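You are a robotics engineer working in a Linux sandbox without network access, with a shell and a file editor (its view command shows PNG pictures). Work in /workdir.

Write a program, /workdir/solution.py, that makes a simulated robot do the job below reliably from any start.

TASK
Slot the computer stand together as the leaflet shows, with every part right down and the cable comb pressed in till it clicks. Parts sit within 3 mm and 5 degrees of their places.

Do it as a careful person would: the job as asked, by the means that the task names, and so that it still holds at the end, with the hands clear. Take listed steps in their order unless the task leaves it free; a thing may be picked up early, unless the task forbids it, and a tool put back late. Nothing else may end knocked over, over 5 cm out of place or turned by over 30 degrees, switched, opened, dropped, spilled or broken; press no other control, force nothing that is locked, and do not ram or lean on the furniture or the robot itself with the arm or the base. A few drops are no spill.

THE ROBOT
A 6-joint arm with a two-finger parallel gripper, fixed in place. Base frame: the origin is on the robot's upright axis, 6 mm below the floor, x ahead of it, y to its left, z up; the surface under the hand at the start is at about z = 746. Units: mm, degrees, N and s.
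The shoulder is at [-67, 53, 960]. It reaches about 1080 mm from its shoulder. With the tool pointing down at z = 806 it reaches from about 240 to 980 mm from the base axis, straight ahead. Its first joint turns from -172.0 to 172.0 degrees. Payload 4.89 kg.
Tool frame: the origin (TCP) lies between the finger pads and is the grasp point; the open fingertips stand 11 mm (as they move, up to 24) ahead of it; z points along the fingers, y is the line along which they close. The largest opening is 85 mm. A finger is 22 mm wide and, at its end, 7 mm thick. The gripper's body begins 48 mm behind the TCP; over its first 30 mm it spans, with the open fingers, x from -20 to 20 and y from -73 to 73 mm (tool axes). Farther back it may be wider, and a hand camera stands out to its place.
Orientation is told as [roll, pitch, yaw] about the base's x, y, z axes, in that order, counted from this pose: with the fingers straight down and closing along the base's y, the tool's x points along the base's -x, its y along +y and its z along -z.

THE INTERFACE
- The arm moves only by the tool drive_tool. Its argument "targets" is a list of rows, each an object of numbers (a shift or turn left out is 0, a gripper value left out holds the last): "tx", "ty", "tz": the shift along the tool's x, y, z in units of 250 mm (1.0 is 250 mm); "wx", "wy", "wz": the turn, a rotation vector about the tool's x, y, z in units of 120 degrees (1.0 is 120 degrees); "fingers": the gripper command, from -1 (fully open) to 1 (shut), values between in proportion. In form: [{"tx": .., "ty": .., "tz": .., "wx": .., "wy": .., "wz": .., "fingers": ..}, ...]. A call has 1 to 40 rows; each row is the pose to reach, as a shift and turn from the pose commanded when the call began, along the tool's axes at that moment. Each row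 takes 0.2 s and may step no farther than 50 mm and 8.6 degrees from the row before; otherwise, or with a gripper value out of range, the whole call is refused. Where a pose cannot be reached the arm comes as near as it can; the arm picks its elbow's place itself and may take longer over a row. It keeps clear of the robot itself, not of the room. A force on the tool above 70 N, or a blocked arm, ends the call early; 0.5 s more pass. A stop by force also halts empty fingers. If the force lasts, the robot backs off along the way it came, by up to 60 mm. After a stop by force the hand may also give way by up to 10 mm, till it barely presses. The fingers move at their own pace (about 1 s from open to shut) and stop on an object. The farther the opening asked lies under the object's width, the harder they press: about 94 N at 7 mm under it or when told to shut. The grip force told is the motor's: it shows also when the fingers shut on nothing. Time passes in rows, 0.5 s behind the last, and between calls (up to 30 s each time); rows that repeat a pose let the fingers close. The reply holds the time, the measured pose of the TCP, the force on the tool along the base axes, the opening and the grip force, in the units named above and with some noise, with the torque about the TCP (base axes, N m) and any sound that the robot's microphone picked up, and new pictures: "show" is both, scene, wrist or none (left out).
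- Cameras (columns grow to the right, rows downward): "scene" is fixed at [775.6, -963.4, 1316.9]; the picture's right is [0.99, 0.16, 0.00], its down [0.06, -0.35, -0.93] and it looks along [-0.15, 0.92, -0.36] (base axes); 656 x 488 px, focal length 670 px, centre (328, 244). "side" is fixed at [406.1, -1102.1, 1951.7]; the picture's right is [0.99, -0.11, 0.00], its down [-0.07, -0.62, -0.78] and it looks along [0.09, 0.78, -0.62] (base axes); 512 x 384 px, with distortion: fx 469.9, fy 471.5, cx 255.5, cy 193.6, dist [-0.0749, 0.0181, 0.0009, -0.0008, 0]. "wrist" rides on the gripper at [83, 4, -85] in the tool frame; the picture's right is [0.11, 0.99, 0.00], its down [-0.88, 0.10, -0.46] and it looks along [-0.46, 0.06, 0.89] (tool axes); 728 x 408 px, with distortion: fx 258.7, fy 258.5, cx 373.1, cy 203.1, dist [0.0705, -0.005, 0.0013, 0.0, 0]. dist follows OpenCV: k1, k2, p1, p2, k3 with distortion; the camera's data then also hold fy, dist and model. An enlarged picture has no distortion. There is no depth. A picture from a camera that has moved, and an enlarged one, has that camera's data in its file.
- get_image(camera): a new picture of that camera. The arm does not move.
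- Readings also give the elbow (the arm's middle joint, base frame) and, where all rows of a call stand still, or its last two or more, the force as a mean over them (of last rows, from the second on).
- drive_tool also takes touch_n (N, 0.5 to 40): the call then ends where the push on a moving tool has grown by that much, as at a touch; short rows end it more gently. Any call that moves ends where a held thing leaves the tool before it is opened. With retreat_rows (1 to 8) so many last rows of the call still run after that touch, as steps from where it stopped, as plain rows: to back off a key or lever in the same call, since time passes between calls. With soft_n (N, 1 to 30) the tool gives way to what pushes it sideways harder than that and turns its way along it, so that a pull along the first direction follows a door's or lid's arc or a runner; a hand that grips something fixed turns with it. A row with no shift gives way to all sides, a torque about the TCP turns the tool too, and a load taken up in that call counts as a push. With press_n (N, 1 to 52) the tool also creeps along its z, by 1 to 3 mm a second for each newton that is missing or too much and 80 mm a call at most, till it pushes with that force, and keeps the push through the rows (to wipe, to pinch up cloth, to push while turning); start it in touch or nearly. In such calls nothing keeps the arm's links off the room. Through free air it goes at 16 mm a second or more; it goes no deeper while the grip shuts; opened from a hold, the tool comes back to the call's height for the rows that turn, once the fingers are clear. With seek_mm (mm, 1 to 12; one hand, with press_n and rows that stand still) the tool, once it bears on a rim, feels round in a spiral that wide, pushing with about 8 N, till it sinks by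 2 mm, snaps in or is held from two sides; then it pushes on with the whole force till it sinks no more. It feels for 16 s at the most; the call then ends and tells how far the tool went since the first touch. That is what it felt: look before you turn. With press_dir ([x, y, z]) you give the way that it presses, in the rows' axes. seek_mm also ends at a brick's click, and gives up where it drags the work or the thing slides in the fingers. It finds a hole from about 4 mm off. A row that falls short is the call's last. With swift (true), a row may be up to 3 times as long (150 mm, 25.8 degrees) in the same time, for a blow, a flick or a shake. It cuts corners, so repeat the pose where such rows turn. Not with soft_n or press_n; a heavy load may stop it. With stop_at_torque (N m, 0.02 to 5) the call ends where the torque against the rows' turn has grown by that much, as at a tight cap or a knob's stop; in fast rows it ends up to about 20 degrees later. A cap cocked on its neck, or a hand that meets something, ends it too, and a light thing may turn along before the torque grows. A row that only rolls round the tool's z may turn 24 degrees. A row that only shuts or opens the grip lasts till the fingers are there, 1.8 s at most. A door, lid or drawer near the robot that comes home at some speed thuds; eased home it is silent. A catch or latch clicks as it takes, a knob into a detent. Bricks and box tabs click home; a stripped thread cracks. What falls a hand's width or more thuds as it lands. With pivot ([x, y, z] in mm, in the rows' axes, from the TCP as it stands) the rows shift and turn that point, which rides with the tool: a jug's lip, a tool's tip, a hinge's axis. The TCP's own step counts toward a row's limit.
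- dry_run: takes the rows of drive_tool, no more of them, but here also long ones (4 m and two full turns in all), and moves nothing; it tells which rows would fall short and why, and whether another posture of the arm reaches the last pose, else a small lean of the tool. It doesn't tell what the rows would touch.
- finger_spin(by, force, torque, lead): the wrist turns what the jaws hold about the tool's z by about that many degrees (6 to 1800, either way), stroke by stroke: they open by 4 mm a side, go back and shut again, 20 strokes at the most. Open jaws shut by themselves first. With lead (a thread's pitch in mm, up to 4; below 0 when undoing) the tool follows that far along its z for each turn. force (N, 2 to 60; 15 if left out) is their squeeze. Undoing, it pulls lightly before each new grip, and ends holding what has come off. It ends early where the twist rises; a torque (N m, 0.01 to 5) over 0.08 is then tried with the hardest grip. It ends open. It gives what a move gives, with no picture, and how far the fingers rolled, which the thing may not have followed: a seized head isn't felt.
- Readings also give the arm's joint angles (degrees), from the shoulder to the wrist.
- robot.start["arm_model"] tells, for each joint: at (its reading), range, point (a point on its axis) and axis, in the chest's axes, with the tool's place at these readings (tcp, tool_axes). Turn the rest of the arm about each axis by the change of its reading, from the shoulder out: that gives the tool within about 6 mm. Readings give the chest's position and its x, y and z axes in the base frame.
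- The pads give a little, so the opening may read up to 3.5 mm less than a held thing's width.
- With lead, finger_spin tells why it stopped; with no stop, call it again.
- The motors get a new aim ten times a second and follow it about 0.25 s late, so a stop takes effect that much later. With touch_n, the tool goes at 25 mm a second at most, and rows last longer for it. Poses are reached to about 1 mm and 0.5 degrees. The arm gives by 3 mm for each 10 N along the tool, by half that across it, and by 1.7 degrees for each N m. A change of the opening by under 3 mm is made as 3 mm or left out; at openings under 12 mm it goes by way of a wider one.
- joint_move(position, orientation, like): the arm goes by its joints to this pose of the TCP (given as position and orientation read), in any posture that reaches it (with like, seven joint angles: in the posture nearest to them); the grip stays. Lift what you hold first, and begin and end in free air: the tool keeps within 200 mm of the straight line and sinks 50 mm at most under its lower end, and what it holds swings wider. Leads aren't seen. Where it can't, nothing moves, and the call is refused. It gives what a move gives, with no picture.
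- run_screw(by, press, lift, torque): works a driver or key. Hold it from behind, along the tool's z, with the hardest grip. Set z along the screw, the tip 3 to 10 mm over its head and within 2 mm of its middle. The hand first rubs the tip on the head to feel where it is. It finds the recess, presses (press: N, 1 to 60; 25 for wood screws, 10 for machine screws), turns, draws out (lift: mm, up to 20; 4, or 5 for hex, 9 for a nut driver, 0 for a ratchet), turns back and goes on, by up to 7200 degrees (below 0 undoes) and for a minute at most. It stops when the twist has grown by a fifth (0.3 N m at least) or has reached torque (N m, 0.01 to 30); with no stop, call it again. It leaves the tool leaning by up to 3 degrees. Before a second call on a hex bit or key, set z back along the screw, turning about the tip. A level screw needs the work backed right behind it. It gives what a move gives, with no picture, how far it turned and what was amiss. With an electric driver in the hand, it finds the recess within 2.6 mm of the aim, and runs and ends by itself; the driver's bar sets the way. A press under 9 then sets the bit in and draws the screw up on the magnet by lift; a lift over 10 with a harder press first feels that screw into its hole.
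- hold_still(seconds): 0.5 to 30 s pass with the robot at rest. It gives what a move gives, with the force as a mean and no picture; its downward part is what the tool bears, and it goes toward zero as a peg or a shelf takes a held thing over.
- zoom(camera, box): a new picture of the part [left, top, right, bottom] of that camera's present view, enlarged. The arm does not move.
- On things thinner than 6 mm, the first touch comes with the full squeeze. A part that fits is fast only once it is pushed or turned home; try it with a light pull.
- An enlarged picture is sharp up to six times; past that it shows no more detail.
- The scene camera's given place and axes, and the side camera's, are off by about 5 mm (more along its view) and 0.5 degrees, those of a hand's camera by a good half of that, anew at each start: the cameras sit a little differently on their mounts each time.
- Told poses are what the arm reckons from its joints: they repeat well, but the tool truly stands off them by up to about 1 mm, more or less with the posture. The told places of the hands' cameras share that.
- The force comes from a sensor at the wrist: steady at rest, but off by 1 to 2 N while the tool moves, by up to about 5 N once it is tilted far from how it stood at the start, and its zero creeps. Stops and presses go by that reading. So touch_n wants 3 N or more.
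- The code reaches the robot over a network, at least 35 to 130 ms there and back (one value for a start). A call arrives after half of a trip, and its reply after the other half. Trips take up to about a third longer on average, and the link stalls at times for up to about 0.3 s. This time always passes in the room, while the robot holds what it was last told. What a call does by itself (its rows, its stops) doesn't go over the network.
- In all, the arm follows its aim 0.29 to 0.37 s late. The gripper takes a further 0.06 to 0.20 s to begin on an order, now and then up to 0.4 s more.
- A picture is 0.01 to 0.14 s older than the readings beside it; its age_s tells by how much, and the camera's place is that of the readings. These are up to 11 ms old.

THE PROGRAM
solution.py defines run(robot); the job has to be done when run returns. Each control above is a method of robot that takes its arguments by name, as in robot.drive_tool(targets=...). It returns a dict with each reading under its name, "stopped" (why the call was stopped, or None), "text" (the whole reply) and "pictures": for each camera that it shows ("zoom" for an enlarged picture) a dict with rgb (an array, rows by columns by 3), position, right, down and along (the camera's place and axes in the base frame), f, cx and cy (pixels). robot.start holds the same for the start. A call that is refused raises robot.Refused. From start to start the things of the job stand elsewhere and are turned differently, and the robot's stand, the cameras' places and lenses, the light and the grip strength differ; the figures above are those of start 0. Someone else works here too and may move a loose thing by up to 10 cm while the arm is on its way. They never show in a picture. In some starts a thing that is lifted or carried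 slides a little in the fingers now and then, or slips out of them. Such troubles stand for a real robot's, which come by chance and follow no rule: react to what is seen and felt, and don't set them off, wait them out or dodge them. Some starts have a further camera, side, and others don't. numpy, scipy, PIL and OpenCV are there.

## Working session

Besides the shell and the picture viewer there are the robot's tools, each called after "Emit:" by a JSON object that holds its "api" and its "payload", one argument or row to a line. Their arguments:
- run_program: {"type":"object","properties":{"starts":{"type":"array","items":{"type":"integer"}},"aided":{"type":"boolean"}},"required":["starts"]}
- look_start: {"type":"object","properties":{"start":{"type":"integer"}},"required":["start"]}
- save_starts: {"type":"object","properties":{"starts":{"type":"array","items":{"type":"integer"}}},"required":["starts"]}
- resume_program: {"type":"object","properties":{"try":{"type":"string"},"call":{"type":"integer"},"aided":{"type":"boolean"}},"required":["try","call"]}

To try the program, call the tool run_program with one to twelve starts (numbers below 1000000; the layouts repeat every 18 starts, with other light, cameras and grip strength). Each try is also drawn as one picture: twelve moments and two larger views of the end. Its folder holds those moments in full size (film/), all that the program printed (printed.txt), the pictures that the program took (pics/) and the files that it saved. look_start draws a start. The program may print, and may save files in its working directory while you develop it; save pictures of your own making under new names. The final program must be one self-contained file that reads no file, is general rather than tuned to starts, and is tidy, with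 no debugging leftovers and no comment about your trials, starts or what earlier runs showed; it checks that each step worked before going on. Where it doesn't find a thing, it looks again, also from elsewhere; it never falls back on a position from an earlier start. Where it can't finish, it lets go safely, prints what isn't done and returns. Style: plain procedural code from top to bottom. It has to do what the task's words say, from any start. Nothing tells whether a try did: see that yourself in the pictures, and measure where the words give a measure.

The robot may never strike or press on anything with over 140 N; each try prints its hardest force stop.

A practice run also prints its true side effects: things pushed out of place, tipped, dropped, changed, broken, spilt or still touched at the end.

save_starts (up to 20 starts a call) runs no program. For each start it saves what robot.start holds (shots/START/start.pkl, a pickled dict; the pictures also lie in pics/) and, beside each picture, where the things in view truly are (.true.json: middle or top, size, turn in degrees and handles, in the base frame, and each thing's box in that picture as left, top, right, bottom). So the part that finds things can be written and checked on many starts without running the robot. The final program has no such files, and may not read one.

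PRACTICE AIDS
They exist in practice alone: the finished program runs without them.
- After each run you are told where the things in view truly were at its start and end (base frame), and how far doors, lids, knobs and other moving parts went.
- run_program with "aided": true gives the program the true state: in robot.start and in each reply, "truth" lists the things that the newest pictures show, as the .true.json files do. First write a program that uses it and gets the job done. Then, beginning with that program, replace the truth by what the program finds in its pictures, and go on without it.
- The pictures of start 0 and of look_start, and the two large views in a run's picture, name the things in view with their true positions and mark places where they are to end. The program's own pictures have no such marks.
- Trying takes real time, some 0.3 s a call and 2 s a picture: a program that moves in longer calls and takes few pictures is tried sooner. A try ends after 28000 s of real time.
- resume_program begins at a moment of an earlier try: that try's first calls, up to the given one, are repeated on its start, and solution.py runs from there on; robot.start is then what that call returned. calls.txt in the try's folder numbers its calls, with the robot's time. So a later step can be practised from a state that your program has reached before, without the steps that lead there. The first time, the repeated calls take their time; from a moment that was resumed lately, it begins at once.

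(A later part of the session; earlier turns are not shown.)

```bash
cd /workdir && cat src/10_geom.py src/70_main.py
```

```text
"""Slot the computer stand together: comb, cheeks, plain rail, slotted rails, front stops, rest pads.

Every thing is a set of convex blocks whose edges are matched to the pictures. Poses are 4 x 4
matrices in the base frame; units are mm, degrees and N.
"""
import re
from itertools import product
from types import SimpleNamespace

import cv2
import numpy as np
from scipy.spatial import ConvexHull, KDTree
from scipy.spatial.transform import Rotation

# What is known so far: the robot, the arm's pose, the cameras' errors, the kit's scale, the things.
W = SimpleNamespace()


class Setback(Exception):
    """A move did not do what it was meant to; the step can be tried again."""


class GiveUp(Exception):
    """The step cannot be done."""


# ---------------------------------------------------------------- poses

def pose(x=0.0, y=0.0, z=0.0, roll=0.0, pitch=0.0, yaw=0.0):
    T = np.eye(4)
    T[:3, :3] = Rotation.from_euler('xyz', [roll, pitch, yaw], degrees=True).as_matrix()
    T[:3, 3] = x, y, z
    return T


def from_step(step):
    """The pose for a shift and a rotation vector in degrees."""
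    T = np.eye(4)
    T[:3, :3] = Rotation.from_rotvec(step[3:], degrees=True).as_matrix()
    T[:3, 3] = step[:3]
    return T


def step_between(A, B):
    """The shift and rotation vector that lead from A to B, in the axes of A."""
    T = inv(A) @ B
    return np.r_[T[:3, 3], Rotation.from_matrix(T[:3, :3]).as_rotvec(degrees=True)]


def inv(T):
    return np.linalg.inv(T)


def apply(T, points):
    return np.asarray(points) @ T[:3, :3].T + T[:3, 3]


def norm(vectors):
    return np.linalg.norm(vectors, axis=-1)


def unit(vectors):
    return vectors / (norm(vectors)[..., None] + 1e-12)


def wrap(angle):
    return (angle + 180.0) % 360.0 - 180.0


def heading(vector):
    return np.degrees(np.arctan2(vector[1], vector[0]))


def raised(T, height):
    return pose(z=height) @ T


def lean_of(T):
    """The angle between a thing's z and the vertical."""
    return np.degrees(np.arccos(np.clip(T[2, 2], -1, 1)))


FINGERS_DOWN = pose(pitch=180)


# ---------------------------------------------------------------- shapes

def block(x, y, z, top=0.0, bottom=0.0, side=0.0):
    """The corners of a box with chamfers at its top, its bottom and its upright edges."""
    corners = []
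    for height, inset in ((z[0], bottom), (z[0] + bottom, 0), (z[1] - top, 0), (z[1], top)):
        for a, b in ((max(inset, side), inset), (inset, max(inset, side))):
            corners += product((x[0] + a, x[1] - a), (y[0] + b, y[1] - b), [height])
    return np.unique(np.array(corners, float), axis=0)


def plate(outline, half):
    """The corners of a plate with this outline in x and z."""
    return np.array([(x, y, z) for x, z in outline for y in (-half, half)], float)


def gap_to(solids, points):
    """How far each point is outside the solids at least (below 0 inside)."""
    return np.min([(points @ planes[:, :-1].T + planes[:, -1]).max(-1) for planes in solids], axis=0)


def shape(blocks, colour, holes=(), unseen=(), shortest=4.0, rounded=False, scaled=True, sways=False):
    """A model: its solids, points on its edges with their two faces, and points on its skin.

    Holes are (x, y, half length, half width) in the plane z = 0. Unseen blocks give no edges.
    Of a rounded model only the outline shows as an edge. Of one that sways along x above z = 0,
    only the edges along x count there.
    """
    hulls = [ConvexHull(corners) for corners in [*blocks, *unseen]]
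    solids = [np.unique(hull.equations.round(6), axis=0) for hull in hulls]
    lines, skin = [], []
    for index, hull in enumerate(hulls):
        for i, j in ((i, j) for i, near in enumerate(hull.neighbors) for j in near if i < j):
            faces = hull.equations[[i, j], :3]
            a, b = hull.points[np.intersect1d(hull.simplices[i], hull.simplices[j])]
            skin += list(np.linspace(a, b, 2 + int(norm(b - a) / (3.5 if norm(b - a) < 23 else 8))))
            if faces[0] @ faces[1] < 0.99 and index < len(blocks) and norm(b - a) >= shortest:
                lines.append((a, b, faces[0], faces[1], 0))
    for x, y, dx, dy in holes:
        rim = np.array([(x - dx, y - dy, 0), (x + dx, y - dy, 0), (x + dx, y + dy, 0), (x - dx, y + dy, 0)])
        lines += [(rim[k - 1], rim[k], (0, 0, 1), (0, 0, 1), 1) for k in range(4)]
    rows = []
    for a, b, face1, face2, hole in lines:
        count = int(2 * np.sqrt(norm(b - a)))
        span = (b - a) / (count + 1)
        rows += [np.r_[a + span * (k + 1), span, face1, face2, hole] for k in range(count)]
    rows = np.array(rows).reshape(-1, 13)
    if sways:
        rows = rows[(rows[:, 2] < 8) | (np.abs(rows[:, 3]) > 2)]
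    # Where two blocks join there is no edge: one of its faces lies against the other block.
    for own, other in ((6, 9), (9, 6)):
        face, beside = rows[:, own:own + 3], rows[:, other:other + 3]
        inward = -unit(beside - face * np.sum(face * beside, axis=1, keepdims=True))
        rows = rows[gap_to(solids, rows[:, :3] + 0.1 * face + 0.3 * inward) > 0]
    skin = np.unique(np.round(skin, 1), axis=0)
    return SimpleNamespace(
        solids=solids, hulls=hulls, skin=skin, colour=colour, rounded=rounded, scaled=scaled,
        middle=(skin.min(0) + skin.max(0)) / 2, radius=norm(np.ptp(skin, axis=0)) / 2,
        points=rows[:, :3], span=rows[:, 3:6], along=unit(rows[:, 3:6]), face1=rows[:, 6:9], face2=rows[:, 9:12],
        hole=rows[:, 12] > 0, end=(np.abs(rows[:, 3]) < 0.5) & (rows[:, 12] == 0))


# The kit at scale 1. Each part's x is its length, and it is gripped across its y. The plane z = 0 is
# the top of the foot, the rack and a rail, the shoulder of a cheek, stop or pad, and the comb's sole.
FOOT_HEIGHT, RACK_HEIGHT, BOARD_HEIGHT = 17.0, 16.0, 8.0
CHEEK_X, SOCKET_Y, SOCKET_DEPTH, PEG_X = 95.0, -35.0, 6.0, 55.0
NOTCH_X, NOTCH_FLOOR, SLOPE = 68.0, 63.2, 0.342


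def cheek_shape():
    blocks = [block((x - 10.4, x + 10.4), (-4.5, 4.5), (0, NOTCH_FLOOR + SLOPE * x))
              for x in (-NOTCH_X, 0, NOTCH_X)]
    for left, right in ((-92, -78.4), (-57.6, -10.4), (10.4, 57.6), (78.4, 92)):
        outline = []
        for x, inward in ((left, 1), (right, -1)):
            cut = 0.0 if abs(x) == 92 else 1.8
            rim = x + inward * cut
            outline += [(x, 0), (x, 75 + SLOPE * x - 1.3 * cut), (rim, 75 + SLOPE * rim)]
        blocks.append(plate(outline, 4.5))
    tabs = [block(x, (-4.5, 4.5), (-11, 0), bottom=2) for x in ((-72, -48), (28, 72))]
    return shape(blocks, 'wood', unseen=tabs)


def rail_shape(pegs):
    feet = [block(x, (-10, 10), (-24, -16), bottom=2) for x in ((-130, -99.7), (-90.3, 90.3), (99.7, 130))]
    blocks = [block((-130, 130), (-10, 10), (-16, 0))] + feet
    return shape(blocks, 'wood', holes=[(x, 0, 8.4, 5.4) for x in pegs], shortest=5.5)


def pegged_shape(half, height, colour):
    body = block((-half, half), (-10, 10), (0, height), 1.2, 1.2, 1.2)
    return shape([body, block((-8, 8), (-5, 5), (-10, 0), bottom=1.6)], colour, rounded=True)


def comb_shape():
    teeth = [block((x - 3.65, x + 3.65), (-9, 9), (12, 20), top=1) for x in (-12.35, 0, 12.35)]
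    return shape([block((-16, 16), (-9, 9), (0, 12), bottom=1.6)] + teeth, 'teal', rounded=True)


def foot_shape(load=()):
    sides = [x for x in (-CHEEK_X, CHEEK_X) if all(abs(corners[:, 0].mean() - x) > 6 for corners in load)]
    slots = [(x, y, 4.9, half) for x in sides for y, half in ((-60, 12.4), (50, 22.4))]
    slab = block((-125, 125), (-100, 100), (-FOOT_HEIGHT, 0), side=5)
    return shape([slab, *load], 'wood', holes=slots + [(0, SOCKET_Y, 16.4, 9.4)], shortest=19, sways=True)


def leaflet_shape():
    sheet = plate([(0, 1.5), (2.6, 0), (154.6, 263.5), (152, 265)], 210)
    prop = plate([(20, 0), (193, 0), (193, 3), (120, 200)], 170)
    return shape([sheet], 'white', unseen=[prop], scaled=False)


SHAPES = {
    'foot': foot_shape(), 'cheek': cheek_shape(), 'comb': comb_shape(),
    'rail': rail_shape((-PEG_X, PEG_X)), 'plain rail': rail_shape(()),
    'stop': pegged_shape(12, 30, 'orange'), 'pad': pegged_shape(16, 12, 'black'),
    'rack': shape([block((-115, 115), (-120, 120), (-RACK_HEIGHT, 0), side=3)], 'wood', shortest=20),
    'leaflet': leaflet_shape(),
}
KIT = {'rack': 1, 'cheek': 2, 'rail': 3, 'stop': 2, 'comb': 1, 'pad': 2}


def fingertip(opening):
    """How far the fingertips stand ahead of the TCP; they swing on 57 mm links."""
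    return np.sqrt(57.0 ** 2 - (opening / 2 - 6) ** 2) - 33.1


def hand_at(T, opening):
    """The gripper with its camera, as a thing."""
    kind = f'hand {opening:.0f}'
    if kind not in SHAPES:
        y, tip = round(opening) / 2, fingertip(opening)
        pad = block((-11, 11), (y, y + 7), (tip - 37, tip))
        back = np.r_[block((-8, 8), (y + 6, y + 12), (tip - 7, tip - 6)),
                     block((-8, 8), (y + 6, y + 14), (tip - 38, tip - 14))]
        links = np.r_[block((-15, 15), (y, y + 29), (tip - 46, tip - 37)),
                      block((-20, 20), (6, 58 + y / 3), (-80, -62 + y / 4))]
        body = np.r_[block((-20, 20), (-20, 20), (-49, -48)), block((-39, 39), (-42, 42), (-150, -80))]
        rest = [back, back * [1, -1, 1], links, links * [1, -1, 1], body,
                block((-64, -38), (-20, 20), (-145, -85)), block((-48, 48), (-48, 48), (-290, -150), side=25)]
        SHAPES[kind] = shape([pad, pad * [1, -1, 1]], None, unseen=rest, scaled=False)
        camera = shape([block((-22, 32), (-22, 22), (-40, 12))], None).skin + W.mount[:3, 3]
        SHAPES[kind].skin = np.r_[SHAPES[kind].skin, camera]
    return thing_at(kind, T)


def thing_at(kind, T):
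    return SimpleNamespace(kind=kind, shape=SHAPES[kind], T=T, score=0.0, match=0.0, holes=0.0, ends=0.0,
                           evidence=0.0, base=None, seat=None)


def copy_at(thing, T):
    """A guess that the thing is at this pose."""
    guess = thing_at(thing.kind, T)
    guess.shape = thing.shape
    return guess


def scale_of(thing):
    return W.scale if thing.shape.scaled else 1.0


def to_room(thing, points):
    return apply(thing.T, np.asarray(points) * scale_of(thing))


def to_model(thing, points):
    return apply(inv(thing.T), points) / scale_of(thing)


def middle_of(thing):
    return to_room(thing, thing.shape.middle)


def turned(thing, turn):
    """A copy of the thing, turned about its middle by this rotation vector in its own axes."""
    middle = pose(*thing.shape.middle * scale_of(thing))
    return thing_at(thing.kind, thing.T @ middle @ from_step(np.r_[0, 0, 0, turn]) @ inv(middle))


def is_large(thing):
    return thing.shape.radius > 50


def is_plate(thing):
    return thing.kind in ('foot', 'rack')


def others(*things):
    return [other for other in W.things if all(other is not thing for thing in things)]


# ---------------------------------------------------------------- putting together

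# How far each part goes in from where it first meets its seat.
ENTRY = {'comb': 6.0, 'cheek': 11.0, 'rail': 24.0, 'stop': 10.0, 'pad': 10.0}
# The height over the foot at which the frame's lean is measured.
SWAY_HEIGHT = 80.0


def rail_seat(y):
    return 0, y, NOTCH_FLOOR + 16 + SLOPE * y


# The leaflet's steps: the part, its kind, what it goes on, and its place on that, to the left or right.
STEPS = [
    ('cable comb', 'comb', 'foot', (0, SOCKET_Y, -SOCKET_DEPTH)),
    ('first cheek', 'cheek', 'foot', (CHEEK_X, 0, 0)),
    ('second cheek', 'cheek', 'foot', (CHEEK_X, 0, 0)),
    ('middle rail', 'rail', 'foot', rail_seat(0)),
    ('front rail', 'rail', 'foot', rail_seat(-NOTCH_X)),
    ('rear rail', 'rail', 'foot', rail_seat(NOTCH_X)),
    ('first stop', 'stop', 'front rail', (PEG_X, 0, 0)),
    ('second stop', 'stop', 'front rail', (PEG_X, 0, 0)),
    ('first pad', 'pad', 'rear rail', (PEG_X, 0, 0)),
    ('second pad', 'pad', 'rear rail', (PEG_X, 0, 0)),
]


def free_seats(kind, base, place):
    """The poses on the base that are still open to a part. A cheek has its low end to the front."""
    x, y, z = np.multiply(place, W.scale)
    seats = [pose(side, y, z, yaw=turn) for side in {x, -x} for turn in ((90,) if kind == 'cheek' else (0, 180))]
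    taken = [thing.seat for thing in W.things if thing.base is base]
    return [seat for seat in seats if all(norm((seat - other)[:3, 3]) > 1 for other in taken)]


def clicked():
    return bool(W.sounds) and W.sounds[-1] != 'pop'


def refit(thing, views, freedom, starts):
    """Fit a part that is in place again, from where it is and from these poses beside that, if it shows."""
    guesses = [copy_at(thing, thing.T @ start) for start in (pose(), *starts)]
    for guess in guesses:
        fit(guess, views, freedom, 3, blockers=others(thing))
    best = max(guesses, key=lambda guess: guess.match + 0.3 * guess.holes + 0.025 * (guess is guesses[0]))
    thing.T, thing.evidence = best.T if best.match > 0.55 else thing.T, best.evidence


def look_from(T, things, count):
    """Pictures of things on the stand from this pose of the tool, which follows the foot if that has moved."""
    station = inv(W.foot.T) @ T
    for last in (False, True):
        travel(W.foot.T @ station, None if W.held else 85)
        eye, blockers = (W.tool @ W.mount)[:3, 3], W.things + [hand_at(W.tool, W.opening)]
        points = [to_room(thing, thing.shape.points[edges_in_sight(thing, eye, [b for b in blockers if b is not thing])])
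                  for thing in things]
        views = [wide_view()] + zoomed_views(np.concatenate(points), 2.2, count)
        if fit_foot(views) or last:
            return views
        find_foot_again()


def measure_cheek(cheek, views):
    refit(cheek, views, (0.1, 0.05, 0, 1, 0, 0.05), [pose(roll=2.5), pose(roll=-2.5)])


def measure_base(base, views):
    """Fit the rail that bears a stop or a pad: it shifts lengthwise as the frame sways."""
    if base.kind == 'rail':
        goal = W.foot.T @ base.seat
        base.T = goal @ pose(step_between(goal, base.T)[0])
        refit(base, views, (2, 1, 0.3, 0, 0, 0.3), [pose(x) for x in (-7, -3.5, 3.5, 7)])


def measure_seat(part, base, seat):
    """From just above it, find the pose that the held part has to go to."""
    bearers = fitted_parts('cheek') if part.kind == 'rail' else [base]
    views = look_from(raised(base.T @ seat @ inv(W.grip), ENTRY[part.kind] + 25), bearers, 2 + is_large(part))
    measure_grip(part, base.T @ seat)
    if part.kind != 'rail':
        measure_base(base, views)
        return base.T @ seat
    # A rail goes where the notches of the two cheeks are, a hair away from their higher walls.
    for cheek in bearers:
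        measure_cheek(cheek, views)
    goal = base.T @ seat
    hazy, clear = (apply(inv(goal) @ cheek.T, (seat[1, 3] - 0.2, 0, seat[2, 3] - 16))
                   for cheek in sorted(bearers, key=lambda cheek: cheek.evidence))
    x, y, _ = (hazy + clear) / 2
    # Once a rail ties them, both cheeks lean like the one that shows better.
    if fitted_parts('rail'):
        x = clear[0] - np.copysign(CHEEK_X * W.scale, clear[0])
    return goal @ pose(x, y, yaw=wrap(2 * heading(clear - hazy)) / 2)


def push(T, limit, home):
    """Push down harder and harder, till home(height over T) holds or the force is at its limit; then ease off.

    The aim gives way to any side force, so that the push stays straight.
    """
    start, W.pushes = W.aim, W.pushes + 1
    for _ in range(16):
        force, height = W.force - W.tare, W.tool[2, 3] - T[2, 3]
        if force[2] > limit - 4 or force[2] > 15 and home(height) or height < -4:
            break
        if move(pose(*0.1 * force[:2], -min(5, (limit - force[2]) / 2.8)) @ W.aim, stride=2.6):
            break
    move(raised(start, W.tool[2, 3] - 1 - start[2, 3]), stride=4)
    return home(height)


def press_home(part, T):
    """Push the held part right down, with the tool going to this pose."""
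    if 180 - lean_of(T) > 30:
        return push(T, 15, lambda height: True)
    if part.kind == 'comb':
        return push(T, 60, lambda height: clicked())
    for x, y in ((0, 0), (1, 0.7), (-1, -0.7), (-1.5, 0.7), (1.5, -0.7)):
        beside = pose(*part.T[:2, :2] @ (x, y)) @ T
        move(raised(beside, W.aim[2, 3] - T[2, 3]))
        if push(T, 42, lambda height: height < 0.8) or W.tool[2, 3] - T[2, 3] < 2.6:
            return True
    return False


def feel_down(T, entry):
    """Lower the held part gently to this pose of the tool; gives the height at which it is stopped."""
    tare = W.tare
    travel(raised(T, entry + 4))
    W.tare = tare
    move(raised(T, -1), stride=2.5, touch_n=8)
    return W.tool[2, 3] - T[2, 3]


def sticks(lift):
    """Lift the held part a little. If its seat holds on to it, it is in the mouth: it goes back there."""
    start = W.aim
    move(raised(start, lift), raised(start, lift), stride=3.1)
    stuck = (W.force - W.tare)[2] < -3.2
    if stuck:
        move(start, stride=3.1)
    return stuck


def insert(part, base, seat):
    """Bring the held part to its seat, feel for the opening and push the part in.

    After a first miss, the seat and the grip are measured again.
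    """
    entry, tries = ENTRY[part.kind] * W.scale, []
    for x, y in ((0, 0), (0, 0), (0, 1.2), (0, -1.2), (1.5, 0), (-1.5, 0), (0, 3), (0, -3), (3.5, 0), (-3.5, 0)):
        if len(tries) < 2:
            goal = measure_seat(part, base, seat)
        T = goal @ pose(x, y) @ inv(W.grip)
        tries.append((feel_down(T, entry), T))
        if tries[-1][0] < entry - 3.5 or tries[-1][0] < entry + 1 and sticks(6):
            break
    else:
        height, T = min(tries[1:], key=lambda attempt: attempt[0])
        if height > entry - 0.8:
            move(raised(W.aim, 20))
            raise Setback('it did not go into its seat')
        feel_down(T, entry)
    press_home(part, T)
    part.base, part.seat = base, seat
    let_go()


def offset_of(part):
    """How far a part that has been put in is off its seat: along and about its own axes."""
    views = look_at(part, 50)
    if not fit_foot(views):
        find_foot_again()
        views = look_at(part, 50)
    goal = part.base.T @ part.seat
    starts = [goal, part.T, raised(goal, 4), raised(goal, 9)]
    starts += [goal @ pose(x, 0, 8) for x in (-6, 6, -12, 12) if part.kind == 'rail']
    guesses = [copy_at(part, T) for T in starts]
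    for k, guess in enumerate(guesses):
        fit(guess, views, (3, 3, 6, 3 * (part.kind == 'cheek'), 3 * is_large(part), 3), 4, blockers=others(part))
        guess.score = guess.match + 0.15 * guess.ends * (part.kind == 'rail') - 0.01 * min(k, 4)
    best = max(guesses, key=lambda guess: guess.score)
    part.T = best.T
    if best.match < 0.55:
        lose(part)
        raise Setback('it did not stay in its seat')
    # Nothing can sit lower than its seat.
    part.T = raised(part.T, max(0, goal[2, 3] - part.T[2, 3]))
    return step_between(goal, part.T)


def rise_of(part, off):
    """How far the higher end of a part with this offset stands over its seat."""
    return off[2] + abs(np.radians(off[4])) * (CHEEK_X if part.kind == 'rail' else 60)


def askew(part, off):
    return part.kind == 'cheek' and (norm(off[:2]) > 1.3 or abs(off[3]) > 1.1)


def press_and_draw(T):
    """Bear down on a rail and draw it lengthwise, against the hold of its joints, till the tool is at T."""
    W.pushes += 1
    for _ in range(22):
        along, across, load = (W.tare - W.force) @ T[:3, :3]
        # The fingertips give under the pull, and so does a joint that has jammed.
        short = step_between(W.tool, T)[0] + 0.08 * along - 0.04 * np.clip(along, -10, 10)
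        pull = along * np.sign(short)
        if load > 46 and (abs(short) < 0.5 or pull > 36) or W.tool[2, 3] < T[2, 3] - 4:
            break
        draw = np.copysign(np.clip(1.5 * abs(short), 0, 1.6), short) * (pull < 0.8 * load + 2)
        if move(W.aim @ pose(draw, -0.1 * across, np.clip((50 - load) / 2.8, -2, 5)), stride=2.6):
            break
    move(pose(*(W.tool - T)[:3, 3]) @ T @ pose(-0.04 * along), stride=4)
    move(raised(W.aim, 40), stride=15)


def touch(part, x, shift=0.0):
    """Set the shut fingertips on a part, x along it. Gives their pose were it not shifted so far off its seat."""
    goal, top = part.base.T @ part.seat, part.shape.skin[:, 2].max() * W.scale
    poses = [goal @ pose(x + shift, 0, top + fingertip(0), yaw=yaw) @ FINGERS_DOWN for yaw in (0, 180)]
    T = min(poses, key=lambda T: crowding(part, T, [0], part.base) + abs(posture(T).last) / 100)
    if crowding(part, T, [0]) == np.inf:
        raise Setback('there is no room to press on it')
    travel(raised(T, 30), 0)
    move(T, stride=3, touch_n=5)
    return pose(*-shift * goal[:3, 0]) @ T


def press_on(part, off):
    """Press a part down; a rail at each cheek, its higher end first."""
    if part.kind == 'rail':
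        for side in (-1, 1):
            press_and_draw(touch(part, np.copysign(90 * W.scale, side * off[4])))
    else:
        push(touch(part, 0), 64 if part.kind == 'comb' else 42, lambda height: part.kind == 'comb' and clicked())
        move(raised(W.aim, 40), stride=15)


def sway_of(cheek):
    """How far a cheek's top leans along the foot, as seen from over that end of the foot."""
    end, turns = to_room(W.foot, (np.copysign(127, cheek.seat[0, 3]), 0, 50)), np.arange(-180, 180, 15)
    costs = np.abs(turns) / 250 + np.abs(np.sin(np.radians(yaw_of(W.aim) + turns - heading(W.foot.T[:3, 0]))))
    poses = (viewpoint(end, distance, yaw_of(W.aim) + turn, 8)
             for turn in turns[np.argsort(costs)] for distance in (200, 230))
    T = next((T for T in poses if is_free(T)), W.aim)
    cheek.T = W.foot.T @ cheek.seat
    measure_cheek(cheek, look_from(T, [cheek, W.foot], 2))
    return apply(inv(W.foot.T) @ cheek.T, (0, 0, SWAY_HEIGHT))[0] - cheek.seat[0, 3]


def line_up(rail, off):
    """Till a rail ties them, each cheek leans on its own. Bring the rail's higher end and its cheek together."""
    cheek = min(fitted_parts('cheek'), key=lambda cheek: cheek.T[:2, 3] @ rail.T[:2, 2])
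    straighten(cheek, np.zeros(6))
    sway = sway_of(cheek)
    for side, shift in ((1, off[0]), (-1, sway * rail.seat[0, 0])):
        T = touch(rail, np.copysign(90 * W.scale, side * off[4]), shift)
        press_and_draw(pose(*sway * W.foot.T[:3, 0]) @ T)


def set_upright(rail):
    """The frame sways in its joints under any push. Draw it upright by this rail; tells whether that was needed.

    The rail is held down at the end to which the frame leans, since a jammed joint would lift that end.
    """
    before, off = W.pushes, step_between(W.foot.T @ rail.seat, rail.T)
    if len(fitted_parts('rail')) == 1 and rise_of(rail, off) > 5.5 and abs(off[4]) > 1:
        line_up(rail, off)
    for tolerance in (0.9, 1.0, 1.2, 1.5, 1.8, 1.8):
        if W.pushes_checked == W.pushes:
            break
        sway = np.mean([sway_of(cheek) for cheek in fitted_parts('cheek')])
        for part in sum(map(fitted_parts, ('rail', 'stop', 'pad')), []):
            part.T = part.base.T @ pose(sway * part.seat[2, 3] / SWAY_HEIGHT) @ part.seat
        if abs(sway) < tolerance:
            W.pushes_checked = W.pushes
        else:
            shift = step_between(W.foot.T @ rail.seat, rail.T)[0]
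            press_and_draw(touch(rail, np.copysign(90 * W.scale, shift), shift))
    return W.pushes > before


def straighten(part, off):
    """Take hold of a part again, draw it to its place while bearing down on the foot, and push it home.

    One that only rests on its seat is put in anew.
    """
    base, seat = part.base, part.seat
    part.T = base.T @ seat @ from_step(off * [1, 1, 1, 0, part.kind == 'rail', 0])
    grasp = plan(part, [base.T @ seat], 25, base)
    if not grasp:
        raise Setback('there is no way to take hold of it')
    T, W.room = base.T @ seat @ grasp.G, grasp.opening
    travel(raised(part.T @ grasp.G, 45), grasp.opening)
    close_on(part, grasp)
    if rise_of(part, off) > 5.5 and not sticks(18):
        W.held, W.grip, part.base, part.seat = part, inv(grasp.G), None, None
        return insert(part, base, seat)
    move(raised(W.aim, -5), stride=2.6)
    for _ in range(3):
        if norm((W.force - W.tare)[:2]) < 12:
            move(pose(*(T - W.tool)[:2, 3]) @ W.aim, stride=1)
    press_home(part, T)
    let_go()


def correct(part, off, again):
    """Bring a part that is off its seat there: by pressing on it or, failing that, by taking hold of it."""
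    rise = rise_of(part, off)
    pressed = {'comb': True, 'cheek': False, 'rail': rise < 5.5 or not again}.get(part.kind, rise > 1.7 and not again)
    (press_on if pressed else straighten)(part, off)


def miss_of(part, off):
    """How far a part with this offset is from its seat at its worse end, but for the frame's sway."""
    if part.kind == 'comb' and not clicked():
        return np.inf
    ends = np.array([(1, 0, 0), (-1, 0, 0)]) * {'cheek': 50, 'rail': 70}.get(part.kind, 0)
    sway = np.array([np.clip(off[0], -7, 7) * (part.kind in ('rail', 'stop', 'pad')), 0, 0])
    return max(norm(apply(from_step(off), ends) - ends - sway).max(), norm(off[3:]) / 1.5)


def has_fallen_in(part, goal):
    """Whether a loose part is caught in this seat."""
    off = step_between(goal, part.T)
    return (norm(off[:2]) < 6 and norm(off[3:]) < 12
            and -5 < 2 * off[2] - rise_of(part, off) < {'rail': 8}.get(part.kind, ENTRY[part.kind]) - 2)


def put_in(part, base, place):
    """Take a loose part to a free seat, or first to where it can be gripped for that."""
    seats = free_seats(part.kind, base, place)
    for seat in seats:
        if has_fallen_in(part, base.T @ seat):
            part.base, part.seat = base, seat
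            return
    grasp = plan(part, [base.T @ seat for seat in seats], 56 if part.kind == 'cheek' else 31, base)
    if not grasp:
        return turn_up(part)
    pick(part, grasp)
    insert(part, base, seats[grasp.index])


def install(name, kind, base, place, part=None, polish=2):
    """Do one step, or go on with a part that is in already, until the part is seen to sit right.

    A part that is within the tolerance, but not well within it, is corrected up to polish times.
    One that stays at the edge of the tolerance is noted as doubtful.
    """
    trouble, corrections = 'it does not sit right', 0
    for _ in range(14):
        try:
            if part is None or all(thing is not part for thing in fitted_parts(kind)):
                part = fetch(kind, plain=name == 'middle rail')
                put_in(part, base, place)
                if not part.base:
                    continue
            off = offset_of(part)
            if kind == 'rail' and set_upright(part):
                off = offset_of(part)
            miss, neat = miss_of(part, off), rise_of(part, off) < 1.7 and not askew(part, off)
            if miss < 2.7 and (neat or corrections >= polish) or miss < min(1.2 * corrections, 5):
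                W.doubtful = W.doubtful - {name} if miss < 3 else W.doubtful | {name}
                return part
            corrections += 1
            correct(part, off, again=corrections % 2 == 0)
        except Setback as setback:
            trouble = str(setback)
            put_aside() if W.held else let_go()
    raise GiveUp(trouble)


def true_up(placed):
    """Check the rails till none needs a push, as setting one right can lift another; tells whether all is well."""
    for polish in (1, 1, 0, 0, 0):
        before = W.pushes
        for name, kind, base, place in STEPS:
            if kind == 'rail':
                placed[name] = install(name, kind, placed[base], place, placed.pop(name), polish)
        if W.pushes == before:
            return True
    return False


def withdraw():
    """Put down what is held, and take the hand up and away."""
    if W.held:
        put_aside()
    place = W.aim[:2, 3] * min(1, 650 / norm(W.aim[:2, 3]))
    travel(pose(*place, W.table + 320, yaw=yaw_of(W.aim)) @ FINGERS_DOWN)


def run(robot):
    begin(robot)
    placed, name = {}, 'foot'
    try:
        find_foot()
        calibrate()
        take_stock()
        placed['foot'] = W.foot
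        for name, kind, base, place in STEPS:
            placed[name] = install(name, kind, placed[base], place)
            if name == 'rear rail':
                true_up(placed)
        name = 'last check'
        if true_up(placed) and not W.doubtful:
            print('The stand is together.')
        else:
            print('All parts are in, but this may not sit right:', ', '.join(sorted(W.doubtful)) or 'the frame')
    except (Setback, GiveUp, robot.Refused) as trouble:
        print(f'Stopped at the {name}: {trouble}.')
        print('Not done:', ', '.join(step[0] for step in STEPS if step[0] not in placed))
    try:
        withdraw()
    except (Setback, robot.Refused) as trouble:
        print(f'The hand could not withdraw: {trouble}.')
```

```bash
cd /workdir && cat src/40_move.py src/60_hold.py
```

```text
# ---------------------------------------------------------------- moving

# The lower half of a ball that holds a section of the wrist's housings.
HOUSING = np.array([pose(pitch=dip, yaw=137.5 * k)[:3, 0] * 68
                    for k, dip in enumerate(np.degrees(np.arcsin(np.linspace(-0.2, 1, 50))))])


def take_readings(reply):
    W.tool = pose(*reply['position'], *reply['orientation']) @ FINGERS_DOWN
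    W.opening, W.force = reply['gripper_width'], np.array(reply['wrist_force'])
    for line in reply['text'].splitlines():
        if line.startswith('heard'):
            W.sounds += re.findall('snap|click|pop', line)
    return reply


def begin(robot):
    start, arm = robot.start, robot.start['arm_model']
    W.robot, W.things, W.spots, W.sounds, W.survey, W.barred = robot, [], [], [], [], []
    W.foot = W.zone = W.held = W.grip = W.lost_at = None
    W.scale, W.table, W.room, W.random = 1.0, 741.0, 85.0, np.random.default_rng(0)
    W.pushes, W.pushes_checked, W.doubtful = 0, 0, set()
    W.camera_error = {camera: np.eye(4) for camera in start['pictures']}
    take_readings(start)
    W.aim, W.tare = W.tool, W.force
    lens = start['pictures']['wrist']
    W.mount, W.field = inv(W.tool) @ told_pose(lens), 0.9 * np.array([lens['cx'], lens['cy']]) / lens['f']
    joints, axes = np.array(arm['point']), np.array(arm['axis'])
    W.shoulder = joints[0] + start['chest position']
    W.arm_length = sum(norm(np.cross(joints[k + 1] - joints[k], axes[1])) for k in (2, 3))
    W.side_step = (joints[6] - joints[0]) @ axes[1]
    W.link_length = abs((joints[6] - joints[5]) @ axes[5])
    W.hand_length = (arm['tcp'] - joints[5]) @ axes[6]


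def posture(T):
    """For a pose of the tool: the first and last joints' angles, the arm's stretch, the wrist's housings,
    and how much nearer the wrist may come before the arm meets the robot's body.
    """
    wrist = T[:3, 3] - W.hand_length * T[:3, 2] - W.shoulder
    first = np.arctan2(wrist[1], wrist[0]) - np.arcsin(min(W.side_step / norm(wrist[:2]), 1))
    sideways = np.array([-np.sin(first), np.cos(first), 0])
    knuckle = wrist - W.link_length * unit(np.cross(T[:3, 2], sideways))
    return SimpleNamespace(first=np.degrees(first), last=heading(sideways @ T[:3, 1::-1]),
                           stretch=norm(knuckle - W.side_step * sideways),
                           leeway=norm((wrist + W.shoulder)[:2]) - np.interp(wrist[2], (120, 260), (335, 420)),
                           housings=W.shoulder + np.linspace(knuckle, knuckle - W.side_step * sideways, 6))


def in_reach(T):
    """Whether the arm can take this pose with its wrist over the work area."""
    arm = posture(T)
    return (arm.leeway > 0 and arm.stretch < W.arm_length - 6 and abs(arm.last) < 170
            and in_zone(apply(T, (0, 0, -W.hand_length)), near=1000))


def clearance(points, obstacles, floor=True):
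    """The least gap between these points and the obstacles or the table, up to 40 mm."""
    least = min(40.0, points[:, 2].min() - W.table) if floor else 40.0
    for thing in obstacles:
        near = points[norm(points - middle_of(thing)) < thing.shape.radius + 50]
        if len(near):
            doubt = 8 * (thing.kind == 'leaflet')
            least = min(least, gap_to(thing.shape.solids, to_model(thing, near)).min() - doubt)
    return least


def hand_points(T, opening):
    """Points on the hand and the wrist."""
    return np.concatenate([apply(T, hand_at(T, opening).shape.skin), *(posture(T).housings[:, None] + HOUSING)])


def loaded_points(T, opening):
    """Points on the hand, the wrist and what the hand holds."""
    load = [apply(T @ W.grip, W.held.shape.skin * W.scale)] if W.held else []
    return np.concatenate([hand_points(T, opening), *load])


def in_zone(places, near=380):
    """Whether places lie over the work area, which stretches to the left and right of the foot."""
    if W.zone is None:
        return np.ones(np.shape(places)[:-1], bool)
    ahead, aside, _ = apply(inv(W.zone), places).T
    return np.maximum(ahead / 380, -ahead / near) ** 4 + (aside / 560) ** 4 < 1


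def is_free(T, gap=20.0):
    """Whether the hand can go to this pose with room to spare."""
    points = loaded_points(T, W.opening)
    return in_reach(T) and points[:, 2].min() > W.table + 60 and clearance(points, others(W.held)) > gap


def way_out(points, obstacles, directions=(), gap=1.2):
    """The shortest shift, along one of these directions, after which the points can rise freely; or None."""
    points = points[points[:, 2] < W.table + 150]
    column = np.arange(12, 125, 14)[:, None, None] * [0, 0, 1]
    directions = list(directions) or [np.zeros(3)]
    for distance in range(0, 160, 8):
        for way in directions:
            if all(clearance(points + distance * way + up, obstacles, floor=False) > gap for up in column):
                return distance * way
        directions = [way for way in directions
                      if way.any() and clearance(points + (distance + 8) * way, obstacles, floor=False) > gap]


def yaw_of(T):
    """The tool's turn about the vertical, apart from its lean."""
    R = (T @ FINGERS_DOWN)[:3, :3]
    return heading((R[0, 0] + R[1, 1], R[1, 0] - R[0, 1]))


def way_between(A, B, stride):
    """Poses along the straight way from A to B, within reach, turning the way round that the wrist allows."""
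    turn, a, b = wrap(yaw_of(B) - yaw_of(A)), posture(A), posture(B)
    turn += 360 * round((wrap(b.first - a.first) - b.last + a.last - turn) / 360)
    start, end = (step_between(np.eye(4), T @ FINGERS_DOWN @ pose(yaw=-yaw_of(T))) for T in (A, B))
    count = int(max(norm((end - start)[:3]) / stride, abs(turn) / 7.5 + norm((end - start)[3:]) / 5)) + 1
    way = []
    for part in np.arange(1, count + 1) / count:
        T = from_step(start + part * (end - start)) @ pose(yaw=yaw_of(A) + part * turn) @ FINGERS_DOWN
        beyond = posture(T).stretch - max(W.arm_length - 6, a.stretch, b.stretch)
        within = min(0, a.leeway, b.leeway) - posture(T).leeway - 1
        T[:2, 3] += (max(within, 0) - 1.1 * max(beyond, 0)) * unit(T[:2, 3] - W.shoulder[:2])
        way += [T] if max(beyond, within) <= 0 else [between((way or [A])[-1], T), T]
    return way


def between(A, B):
    return A @ from_step(step_between(A, B) / 2)


def drive(way, opening=None, **options):
    """Send poses as rows; gives why they were stopped. Rows count from W.aim, the pose last commanded."""
    for first in range(0, len(way), 20):
        chunk = way[first:first + 20]
        steps = [step_between(W.aim, T) / np.repeat([250, 120], 3) for T in chunk]
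        rows = [dict(zip(('tx', 'ty', 'tz', 'wx', 'wy', 'wz'), step.tolist())) for step in steps]
        if opening is not None:
            rows[0]['fingers'] = float(np.clip(1 - opening / 42.5, -1, 1))
        reply = take_readings(W.robot.drive_tool(targets=rows, **options))
        W.aim = W.tool if 'out of reach' in reply['text'] else chunk[-1]
        stopped = reply['stopped'] or ('out of reach' if norm(step_between(W.aim, chunk[-1])) > 4 else None)
        if stopped:
            on_line = 'touch_n' in options and 'line' in stopped
            W.aim = raised(W.aim, W.tool[2, 3] - W.aim[2, 3]) if on_line else W.tool
        if W.held:
            W.held.T = W.tool @ W.grip
            if 'left the tool' in (stopped or '') or W.opening < 4:
                lose(W.held)
                raise Setback('it slipped out of the fingers')
        if stopped:
            return stopped


def move(*stations, stride=30.0, opening=None, **options):
    """Go through the stations in straight lines."""
    way = [T for A, B in zip((W.aim,) + stations, stations) for T in way_between(A, B, stride)]
    return drive(way, opening, **options)


def set_fingers(opening):
    drive([W.aim], opening)


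def travel(goal, opening=None):
    """Go up, across and down to the goal, high enough for the hand and its load to clear all things."""
    stations, apart = [goal], step_between(W.aim, goal)
    if norm(goal[:2, 3] - W.aim[:2, 3]) > 8 or norm(apart[3:]) > 5:
        for height in min(W.aim[2, 3], goal[2, 3]) + np.arange(0, 400, 15):
            ends = [raised(T, max(0, height - T[2, 3])) for T in (W.aim, goal)]
            swept = np.concatenate([loaded_points(T, max(W.opening, opening or 0))[k % 3::3]
                                    for k, T in enumerate([ends[0]] + way_between(*ends, 15.0))])
            if swept[:, 2].min() > W.table + 65 and clearance(swept, others(W.held)) > 18:
                break
        for T in ends:
            inward = max(posture(T).stretch - W.arm_length + 4, 0) + min(posture(T).leeway, 0)
            T[:2, 3] -= 1.2 * inward * unit(T[:2, 3] - W.shoulder[:2])
        stations = [ends[0], ends[0], ends[1], ends[1], goal]
    play = np.repeat([0.65, 0.35], 3)
    for way in (stations, [goal]):
        stopped = move(*way, goal, goal, opening=opening)
        W.aim, W.tare = W.tool @ from_step(step_between(W.tool, W.aim).clip(-play, play)), W.force
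        if stopped or norm(W.tool[:3, 3] - goal[:3, 3]) < 1.5:
            break
    if stopped or norm(W.tool[:3, 3] - goal[:3, 3]) > 5:
        raise Setback('the arm was stopped on its way')


def viewpoint(target, distance, yaw, slant=15.0, roll=0.0, pitch=0.0):
    """The tool's pose that has the target at this distance from the camera, slant degrees off its z."""
    T = pose(*target, roll, pitch, yaw) @ FINGERS_DOWN
    back = distance * np.array([np.sin(np.radians(slant)), 0, -np.cos(np.radians(slant))])
    return T @ pose(*(back - W.mount[:3, 3]))


# ---------------------------------------------------------------- taking hold

# Where the fingers can close on each part: the point between them, the roll and yaw that turn the
# closing line from the part's y, the width there, and a cost. A rail is held off its middle, so that
# the hand's camera sees its end.
HOLDS = {
    'comb': [((0, 0, 15), 0, 0, 18, 0), ((0, 0, 15), 0, 90, 32, 1)],
    'stop': [((0, 0, 18), 0, 0, 20, 0), ((0, 0, 18), 0, 90, 24, 0.3)],
    'pad': [((0, 0, 8.5), 0, 0, 20, 0), ((0, 0, 8.5), 0, 90, 32, 0.3)],
    'cheek': [((8, 0, 52), 0, 0, 9, 0), ((-25, 0, 48), 0, 0, 9, 1), ((0, 0, 15), 0, 0, 9, 3),
              ((-34, 0, 33), 90, 0, 66, 4), ((-88, 0, 23), 90, 0, 46, 8),
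              ((85.2, 0, 85.5), 0, 90, 13.6, 6), ((85.2, 0, 88), 0, 90, 13.6, 6.5)],
    'rail': [((x, 0, z), roll, 0, width, ((abs(x) - 45) / 30) ** 2) for x in (-117, -70, -45, 0, 45, 70, 117)
             for z, roll, width in ((-9, 0, 20), (-12, 90, 24))],
}


def grasps_of(part, twists=(0,)):
    """Ways to hold a part as it lies, the best first. G is the tool's pose in the part's axes.

    With a twist, the fingers close that many degrees askew of its faces.
    """
    grasps, sole = [], to_room(part, part.shape.skin)[:, 2].min()
    for (point, roll, yaw, width, cost), twist, tilt, flip in product(
            HOLDS[part.kind], twists, range(0, 360, 5), (0, 180)):
        G = from_step(np.r_[np.multiply(point, W.scale), twist * part.T[2, :3]]) @ pose(roll=roll, yaw=yaw)
        G = G @ pose(pitch=tilt) @ pose(yaw=flip) @ FINGERS_DOWN
        T, width = part.T @ G, width * W.scale
        if lean_of(T) < 113:
            continue
        blind = {'rail': point[0] * G[0, 0] <= 0, 'cheek': G[0, 0] > 0.5}.get(part.kind, False)
        cost += (180 - lean_of(T)) / 20 + 2.5 * blind + abs(twist) / 10
        cost -= 0.1 * point[0] * np.clip(part.T[2, 0], -0.3, 0.3) * (part.kind == 'rail')
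        deepest = (T[2, 3] - sole - 1.8 - 11 * abs(T[2, 0])) / -T[2, 2]
        for depth, room in product({min(depth * W.scale, deepest) for depth in (6, 3, 0, -3, -6)}, (16, 8)):
            if depth > -10:
                grasps.append(SimpleNamespace(
                    cost=cost + (6 - depth) / 6 + (16 - room) / 10, G=G @ pose(z=depth - fingertip(width)),
                    width=width, opening=min(width + room + abs(twist) / 3, 85), twist=twist))
    return sorted(grasps, key=lambda grasp: grasp.cost)


def grips_well(part, grasp):
    """Whether both pads bear on enough of the part, and the open hand is clear of it."""
    heights = fingertip(grasp.width) - np.arange(0.5, 30)
    face = np.array(list(product(np.arange(-10.5, 11), [grasp.width / 2 - 1.5], heights)))
    solids, hand = part.shape.solids, hand_at(grasp.G, grasp.opening).shape.skin
    areas = [np.sum(gap_to(solids, apply(grasp.G, face * [1, side, 1]) / W.scale) < 0) for side in (1, -1)]
    return min(areas) >= 28 and gap_to(solids, apply(grasp.G, hand) / W.scale).min() > 0.8


def crowding(part, T, openings, support=None, slanting=False):
    """A cost for how near the hand comes to other things at this pose; infinite where it cannot go.

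    It comes from straight above or, slanting, the last stretch along its fingers.
    """
    if not (in_reach(T) and in_reach(raised(T, 60))):
        return np.inf
    points = np.concatenate([hand_points(T, opening) for opening in openings])
    if clearance(points, others(part)) < 1.0:
        return np.inf
    shift = way_out(points, others(part), [-T[:3, 2]] * slanting)
    if shift is None or not in_reach(pose(*shift) @ T):
        return np.inf
    beside = [thing for thing in others(part, support) if not is_plate(thing)]
    return max(0, 7 - clearance(points, beside, floor=False)) / 2.5 + norm(shift) / 20


def way_to_draw_out(part, T):
    """The shift that takes a part, held at this pose, from under what is over it; or None."""
    lengthwise = part.T[:3, 0]
    points = np.r_[to_room(part, part.shape.skin), hand_points(T, 20)]
    return way_out(points + (0, 0, 3), others(part), [-T[:3, 2], lengthwise, -lengthwise], gap=-1.5)


def taking_cost(part, grasp):
    """The cost of taking the part where it lies; infinite also where the hand has met something before."""
    T = part.T @ grasp.G
    cost = crowding(part, T, (grasp.width, grasp.opening), slanting=True)
    if cost == np.inf or any(norm(step_between(T, barred)) < 12 for barred in W.barred):
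        return np.inf
    return cost if grips_well(part, grasp) and (part.base or way_to_draw_out(part, T) is not None) else np.inf


def plan(part, goals, steepest, support=None, twists=(0,)):
    """The best grasp that takes the part from where it lies to one of the goals, with that goal's index."""
    if not goals:
        return None
    best, least, upward = None, np.inf, np.array([goal[2, :3] for goal in goals])
    # A part that cannot be set upright yet is best left with its top toward the robot, and a rail on its end.
    merits = np.array([lean_of(goal) / 4 + 4 * abs(goal[:2, 2] @ unit(goal[:2, 3]) + 0.75)
                       - 14 * abs(goal[2, 0]) * (part.kind == 'rail') for goal in goals])
    options = []
    for grasp in grasps_of(part, twists):
        leans = np.degrees(np.arccos(np.clip(-upward @ grasp.G[:3, 2], -1, 1)))
        options.append((grasp.cost + merits + np.where(leans < steepest, leans / 15, np.inf), grasp))
    patience = 1500
    for costs, grasp in sorted(options, key=lambda option: option[0].min()):
        if costs.min() >= least or patience < 0:
            break
        costs += taking_cost(part, grasp) + abs(posture(part.T @ grasp.G).last) / 700
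        for index in np.argsort(costs, kind='stable')[:60]:
            if costs[index] < least:
                T, patience = goals[index] @ grasp.G, patience - 1
                cost = costs[index] + crowding(part, T, (grasp.width, grasp.opening), support)
                if cost + abs(posture(T).last) / 700 < least:
                    least, best, grasp.index = cost + abs(posture(T).last) / 700, grasp, index
                    patience = min(patience, 100)
    return best


def still_there(part, freedom):
    """Fit the part to a new look from where the hand is; tells whether it shows."""
    fit(part, close_views(part, 2 if is_large(part) else 1), freedom, 4)
    return part.match > 0.5 and part.ends > 0.35


def close_on(part, grasp):
    """Lower the open fingers round the part, and shut them."""
    T = part.T @ grasp.G
    shift = way_out(hand_points(T, grasp.opening), others(part), [-T[:3, 2]], gap=0)
    before = T if shift is None else pose(*shift) @ T
    travel(raised(before, 30))
    move(before, T, stride=4, touch_n=5)
    if norm((W.tool - T)[:3, 3]) > 4:
        W.barred.append(T)
        move(raised(before, max(10, W.tool[2, 3] - T[2, 3])), stride=4)
        raise Setback('the fingers met something on the way down')
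    move(W.aim)
    set_fingers(0)
    if not grasp.width - 4 < W.opening < grasp.width + 2.5 and not (grasp.twist and W.opening > 9):
        set_fingers(grasp.opening)
        move(before, stride=4)
        raise Setback('the fingers did not close on it')


def pick(part, grasp):
    """Take the part in the planned way, and lift it off what bears it."""
    T, W.room = part.T @ grasp.G, grasp.opening
    shift = way_out(hand_points(T, grasp.opening), others(part), [-T[:3, 2]])
    out = way_to_draw_out(part, T)
    travel(raised(pose(*shift) @ T, 45), grasp.opening)
    if not shift.any() and not still_there(part, level_freedom(part, 3, 0, 1)):
        raise Setback('it has moved')
    close_on(part, grasp)
    # The fingers centre and square the part; along their faces it stays as it lay.
    left = step_between(W.tool, part.T @ grasp.G) * [1, 0, 1, 0, 1, 0]
    grip = from_step(left) @ inv(grasp.G)
    part.T = W.tool @ grip
    if part.kind == 'rail' and not still_there(part, level_freedom(part, 3, 1, 1)):
        raise Setback('it has moved')
    W.held, W.grip = part, grip
    way = [W.aim, raised(W.aim, 3), raised(pose(*out) @ W.aim, 3), raised(pose(*out) @ W.aim, 16)]
    move(*way[1:], way[-1], way[-1], stride=4)
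    if (W.force - W.tare)[2] < -4.5:
        move(*way[2::-1], stride=4)
        W.held = None
        raise Setback('it is caught in something')


def measure_grip(part, goal):
    """See how the part sits in the fingers: it may have slid down, or swung too far to reach its goal.

    The less likely a guess, the better it has to match.
    """
    large, old = is_large(part), W.grip
    views = close_views(part, 2 if large else 1)
    move(W.aim)
    squeezed, pads, guesses = np.abs(old[1, :3]) > 0.7, W.tool @ pose(z=fingertip(W.opening) - 8), []
    slides = range(0, {'cheek': 37, 'rail': 17}.get(part.kind, 23), 4 if large else 2)
    for slide, shift in product(slides, {0, 4 * large}):
        guess = copy_at(part, raised(W.tool @ old, -slide))
        freedom = np.r_[np.where(squeezed, 1, (shift, shift, 6)), 3 * (large and squeezed[0]), 0, 1]
        fit(guess, views, freedom, 3 if large else 1.4, blockers=others(part))
        guesses.append((guess.match + guess.holes / 10 - min(slide, 16) / 400 - shift / 200, guess))
    if max(guess.match for _, guess in guesses) < (0.86 if part.kind == 'rail' else 0.65):
        for swing, slide in product(range(-45, 46, 10), (0, 6)):
            guess = copy_at(part, raised(pads @ pose(pitch=swing) @ inv(pads) @ W.tool @ old, -slide))
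            freedom = np.r_[np.where(squeezed, 0.3, 3), np.where(squeezed, 10, 0.3)]
            fit(guess, views, freedom, 6, blockers=others(part))
            if norm(step_between(W.tool @ old, guess.T)[3:]) > (3 if large else 8):
                guesses.append((guess.match + guess.holes / 10 - (0.06 if large else 0.15), guess))
    merit, best = max(guesses, key=lambda entry: entry[0])
    if merit > 0.5:
        part.T, part.match, W.grip = best.T, best.match, inv(W.tool) @ best.T
    if norm(step_between(old, W.grip)[3:]) > 5 and crowding(part, goal @ inv(W.grip), [W.room]) == np.inf:
        raise Setback('it has swung in the fingers')


def let_go():
    """Open the fingers a little and go up."""
    W.held = None
    set_fingers(max(W.room, W.opening))
    move(raised(W.aim, 15), stride=8)
    move(raised(W.aim, 45), stride=20)


def is_open(points, obstacles, gap):
    """Whether these points keep this gap from the obstacles, also as they come down from above."""
    return clearance(points, obstacles, floor=False) > gap and way_out(points, obstacles, gap=gap) is not None


def ground_at(places):
    """The height of what would bear a part at each place; NaN near an edge."""
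    plate, board = plate_gaps(places), gap_to([W.board], places[:, :2])
    return W.table + np.select([plate < -12, plate < 12, board < -5, board < 40],
                               [FOOT_HEIGHT * W.scale, np.nan, BOARD_HEIGHT, np.nan], 0)


def resting_places(part):
    """Poses in which the part can be set down, at least as upright as it is, with room around it."""
    rests = [T for T in rests_of(part.shape)
             if np.abs(T[2, int(part.kind == 'cheek'):3]).max() > 0.99 and lean_of(T) < lean_of(part.T) + 25]
    beside = [to_room(thing, thing.shape.skin) for thing in others(part) if not is_plate(thing)]
    nearest, places = KDTree(np.concatenate([[(0, 0, 0)], *beside])[:, :2]), []
    for rest, yaw in product(rests, np.arange(0, 360, 24) + W.random.uniform(0, 24)):
        skin = apply(pose(yaw=yaw) @ rest, part.shape.skin * W.scale)
        shift = np.r_[-skin.mean(0)[:2], 3 - skin[:, 2].min()]
        outline = (skin + shift)[::len(skin) // 40] * [1, 1, 0]
        sole = W.spots[:, None] + outline * (0.8 if part.kind == 'cheek' and lean_of(rest) < 1 else 0.5)
        ground = ground_at(sole.reshape(-1, 3)).reshape(sole.shape[:2])
        room = nearest.query((W.spots[:, None] + outline)[..., :2], distance_upper_bound=70)[0].min(1)
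        merit = np.minimum(room, 70) - np.abs(norm(W.spots[:, :2]) - 650) / 8 + W.random.uniform(0, 15, len(room))
        good, chosen = (np.ptp(ground, axis=1) == 0) & (room > 10), []
        for spot in np.c_[W.spots[:, :2], ground[:, 0]][good][np.argsort(-merit[good])]:
            if len(chosen) < 3 and all(norm(spot - other) > 100 for other in chosen):
                chosen += [spot] if is_open(skin + shift + spot, others(part), 2) else []
        places += [pose(*spot + shift, yaw=yaw) @ rest for spot in chosen]
    return places


def table_doubt(place):
    """How far a place is from where there is known to be table."""
    return norm((W.spots - place)[:, :2]).min()


def set_down(goal):
    """Lower the held part till it touches, and let it go."""
    travel(raised(goal @ inv(W.grip), 30))
    measure_grip(W.held, goal)
    T = goal @ inv(W.grip)
    travel(raised(T, 12))
    move(raised(T, -14), stride=1.5, touch_n=4)
    W.held = None
    set_fingers(W.room)
    move(W.aim @ pose(z=-30), stride=5)
    let_go()


def put_aside():
    """Set the held part down where there is room, or else on whatever is under it."""
    for place in sorted(resting_places(W.held), key=lambda T: round(T[2, :3] @ W.grip[2, :3], 1)):
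        if crowding(W.held, place @ inv(W.grip), (W.opening, W.room)) < np.inf:
            return set_down(place)
    move(raised(W.aim, W.table - W.aim[2, 3]), stride=4, touch_n=4)
    lose(W.held)
    let_go()


def ways_to_push(part):
    """Shifts by which the part can slide over the table, those that give the fingers most room first."""
    skin, grasps, options = to_room(part, part.shape.skin), grasps_of(part), []
    hands = [hand_points(part.T @ grasp.G, grasp.opening) for grasp in grasps[::len(grasps) // 50 + 1]]
    beside = [thing for thing in others(part) if not is_plate(thing) or thing.T[2, 3] > skin[:, 2].min() + 5]
    lengthwise = heading(part.T[:3, int(abs(part.T[2, 0]) > 0.7)])
    for yaw in range(0, 360, 90 if is_large(part) else 30):
        for distance in (12, 24, 36, 48, 60):
            shift = pose(yaw=lengthwise + yaw)[:3, 0] * distance
            now, then = (table_doubt(middle_of(part) + by) for by in (0, shift))
            if clearance(skin + shift + (0, 0, 3), beside, floor=False) < -1.5 or then > max(now, 30):
                break
            room = sorted(min(10, clearance(hand[hand[:, 2] < W.table + 150] + shift, beside, floor=False))
                          for hand in hands)
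            options.append((np.mean(room[-5:]) + np.mean(room) / 3 + W.random.uniform(0, 1), shift))
    return [shift for _, shift in sorted(options, key=lambda option: -option[0])]


def nudge(part):
    """With shut fingers, push a part that cannot be gripped to where it has more room."""
    skin, middle = to_room(part, part.shape.skin), middle_of(part)
    for shift in ways_to_push(part):
        way = unit(shift)
        behind = (middle - skin) @ way
        sole = skin[behind > behind.max() - 15, 2].min() if is_large(part) else skin[:, 2].min()
        for lean in np.linspace(0, 65, 120):
            T = from_step(np.r_[middle, lean * unit(W.random.normal(size=2)), 0])
            T = T @ pose(yaw=heading(way) + 90 * W.random.integers(4) + lean * W.random.normal() / 3) @ FINGERS_DOWN
            tip = apply(T, list(product((-11, 11), (-7, 7), fingertip(0) - np.array([0, 12]))))
            T = pose(*-way[:2] * (behind.max() + 3 + np.max((tip - middle) @ way)), sole + 4 - tip[:, 2].min()) @ T
            end, points = pose(*shift + 3 * way) @ T, hand_points(T, 0)
            if (crowding(None, T, [0], slanting=True) < np.inf and in_reach(end)
                    and all(clearance(points + k * way, others(part)) > 1 for k in np.arange(3, norm(shift) + 4, 6))):
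                before = pose(*way_out(points, W.things, [-T[:3, 2]])) @ T
                travel(raised(before, 30), 0)
                if not move(before, T, stride=4, touch_n=5):
                    move(end, stride=4, touch_n=5)
                    part.T = pose(*way * max(0, (W.tool - T)[:3, 3] @ way - 3)) @ part.T
                    move(T, stride=8)
                move(before, raised(before, 30), stride=8)
                return
    raise Setback('there is no way to take hold of it')


def turn_up(part):
    """Lay a part down so that it is easier to put in."""
    places = resting_places(part)
    grasp = plan(part, places, 64)
    if not grasp and not is_large(part):
        grasp = plan(part, places, 64, twists=(12, -12, 24, -24, 36, -36))
    if not grasp:
        return nudge(part)
    pick(part, grasp)
    set_down(places[grasp.index])
```

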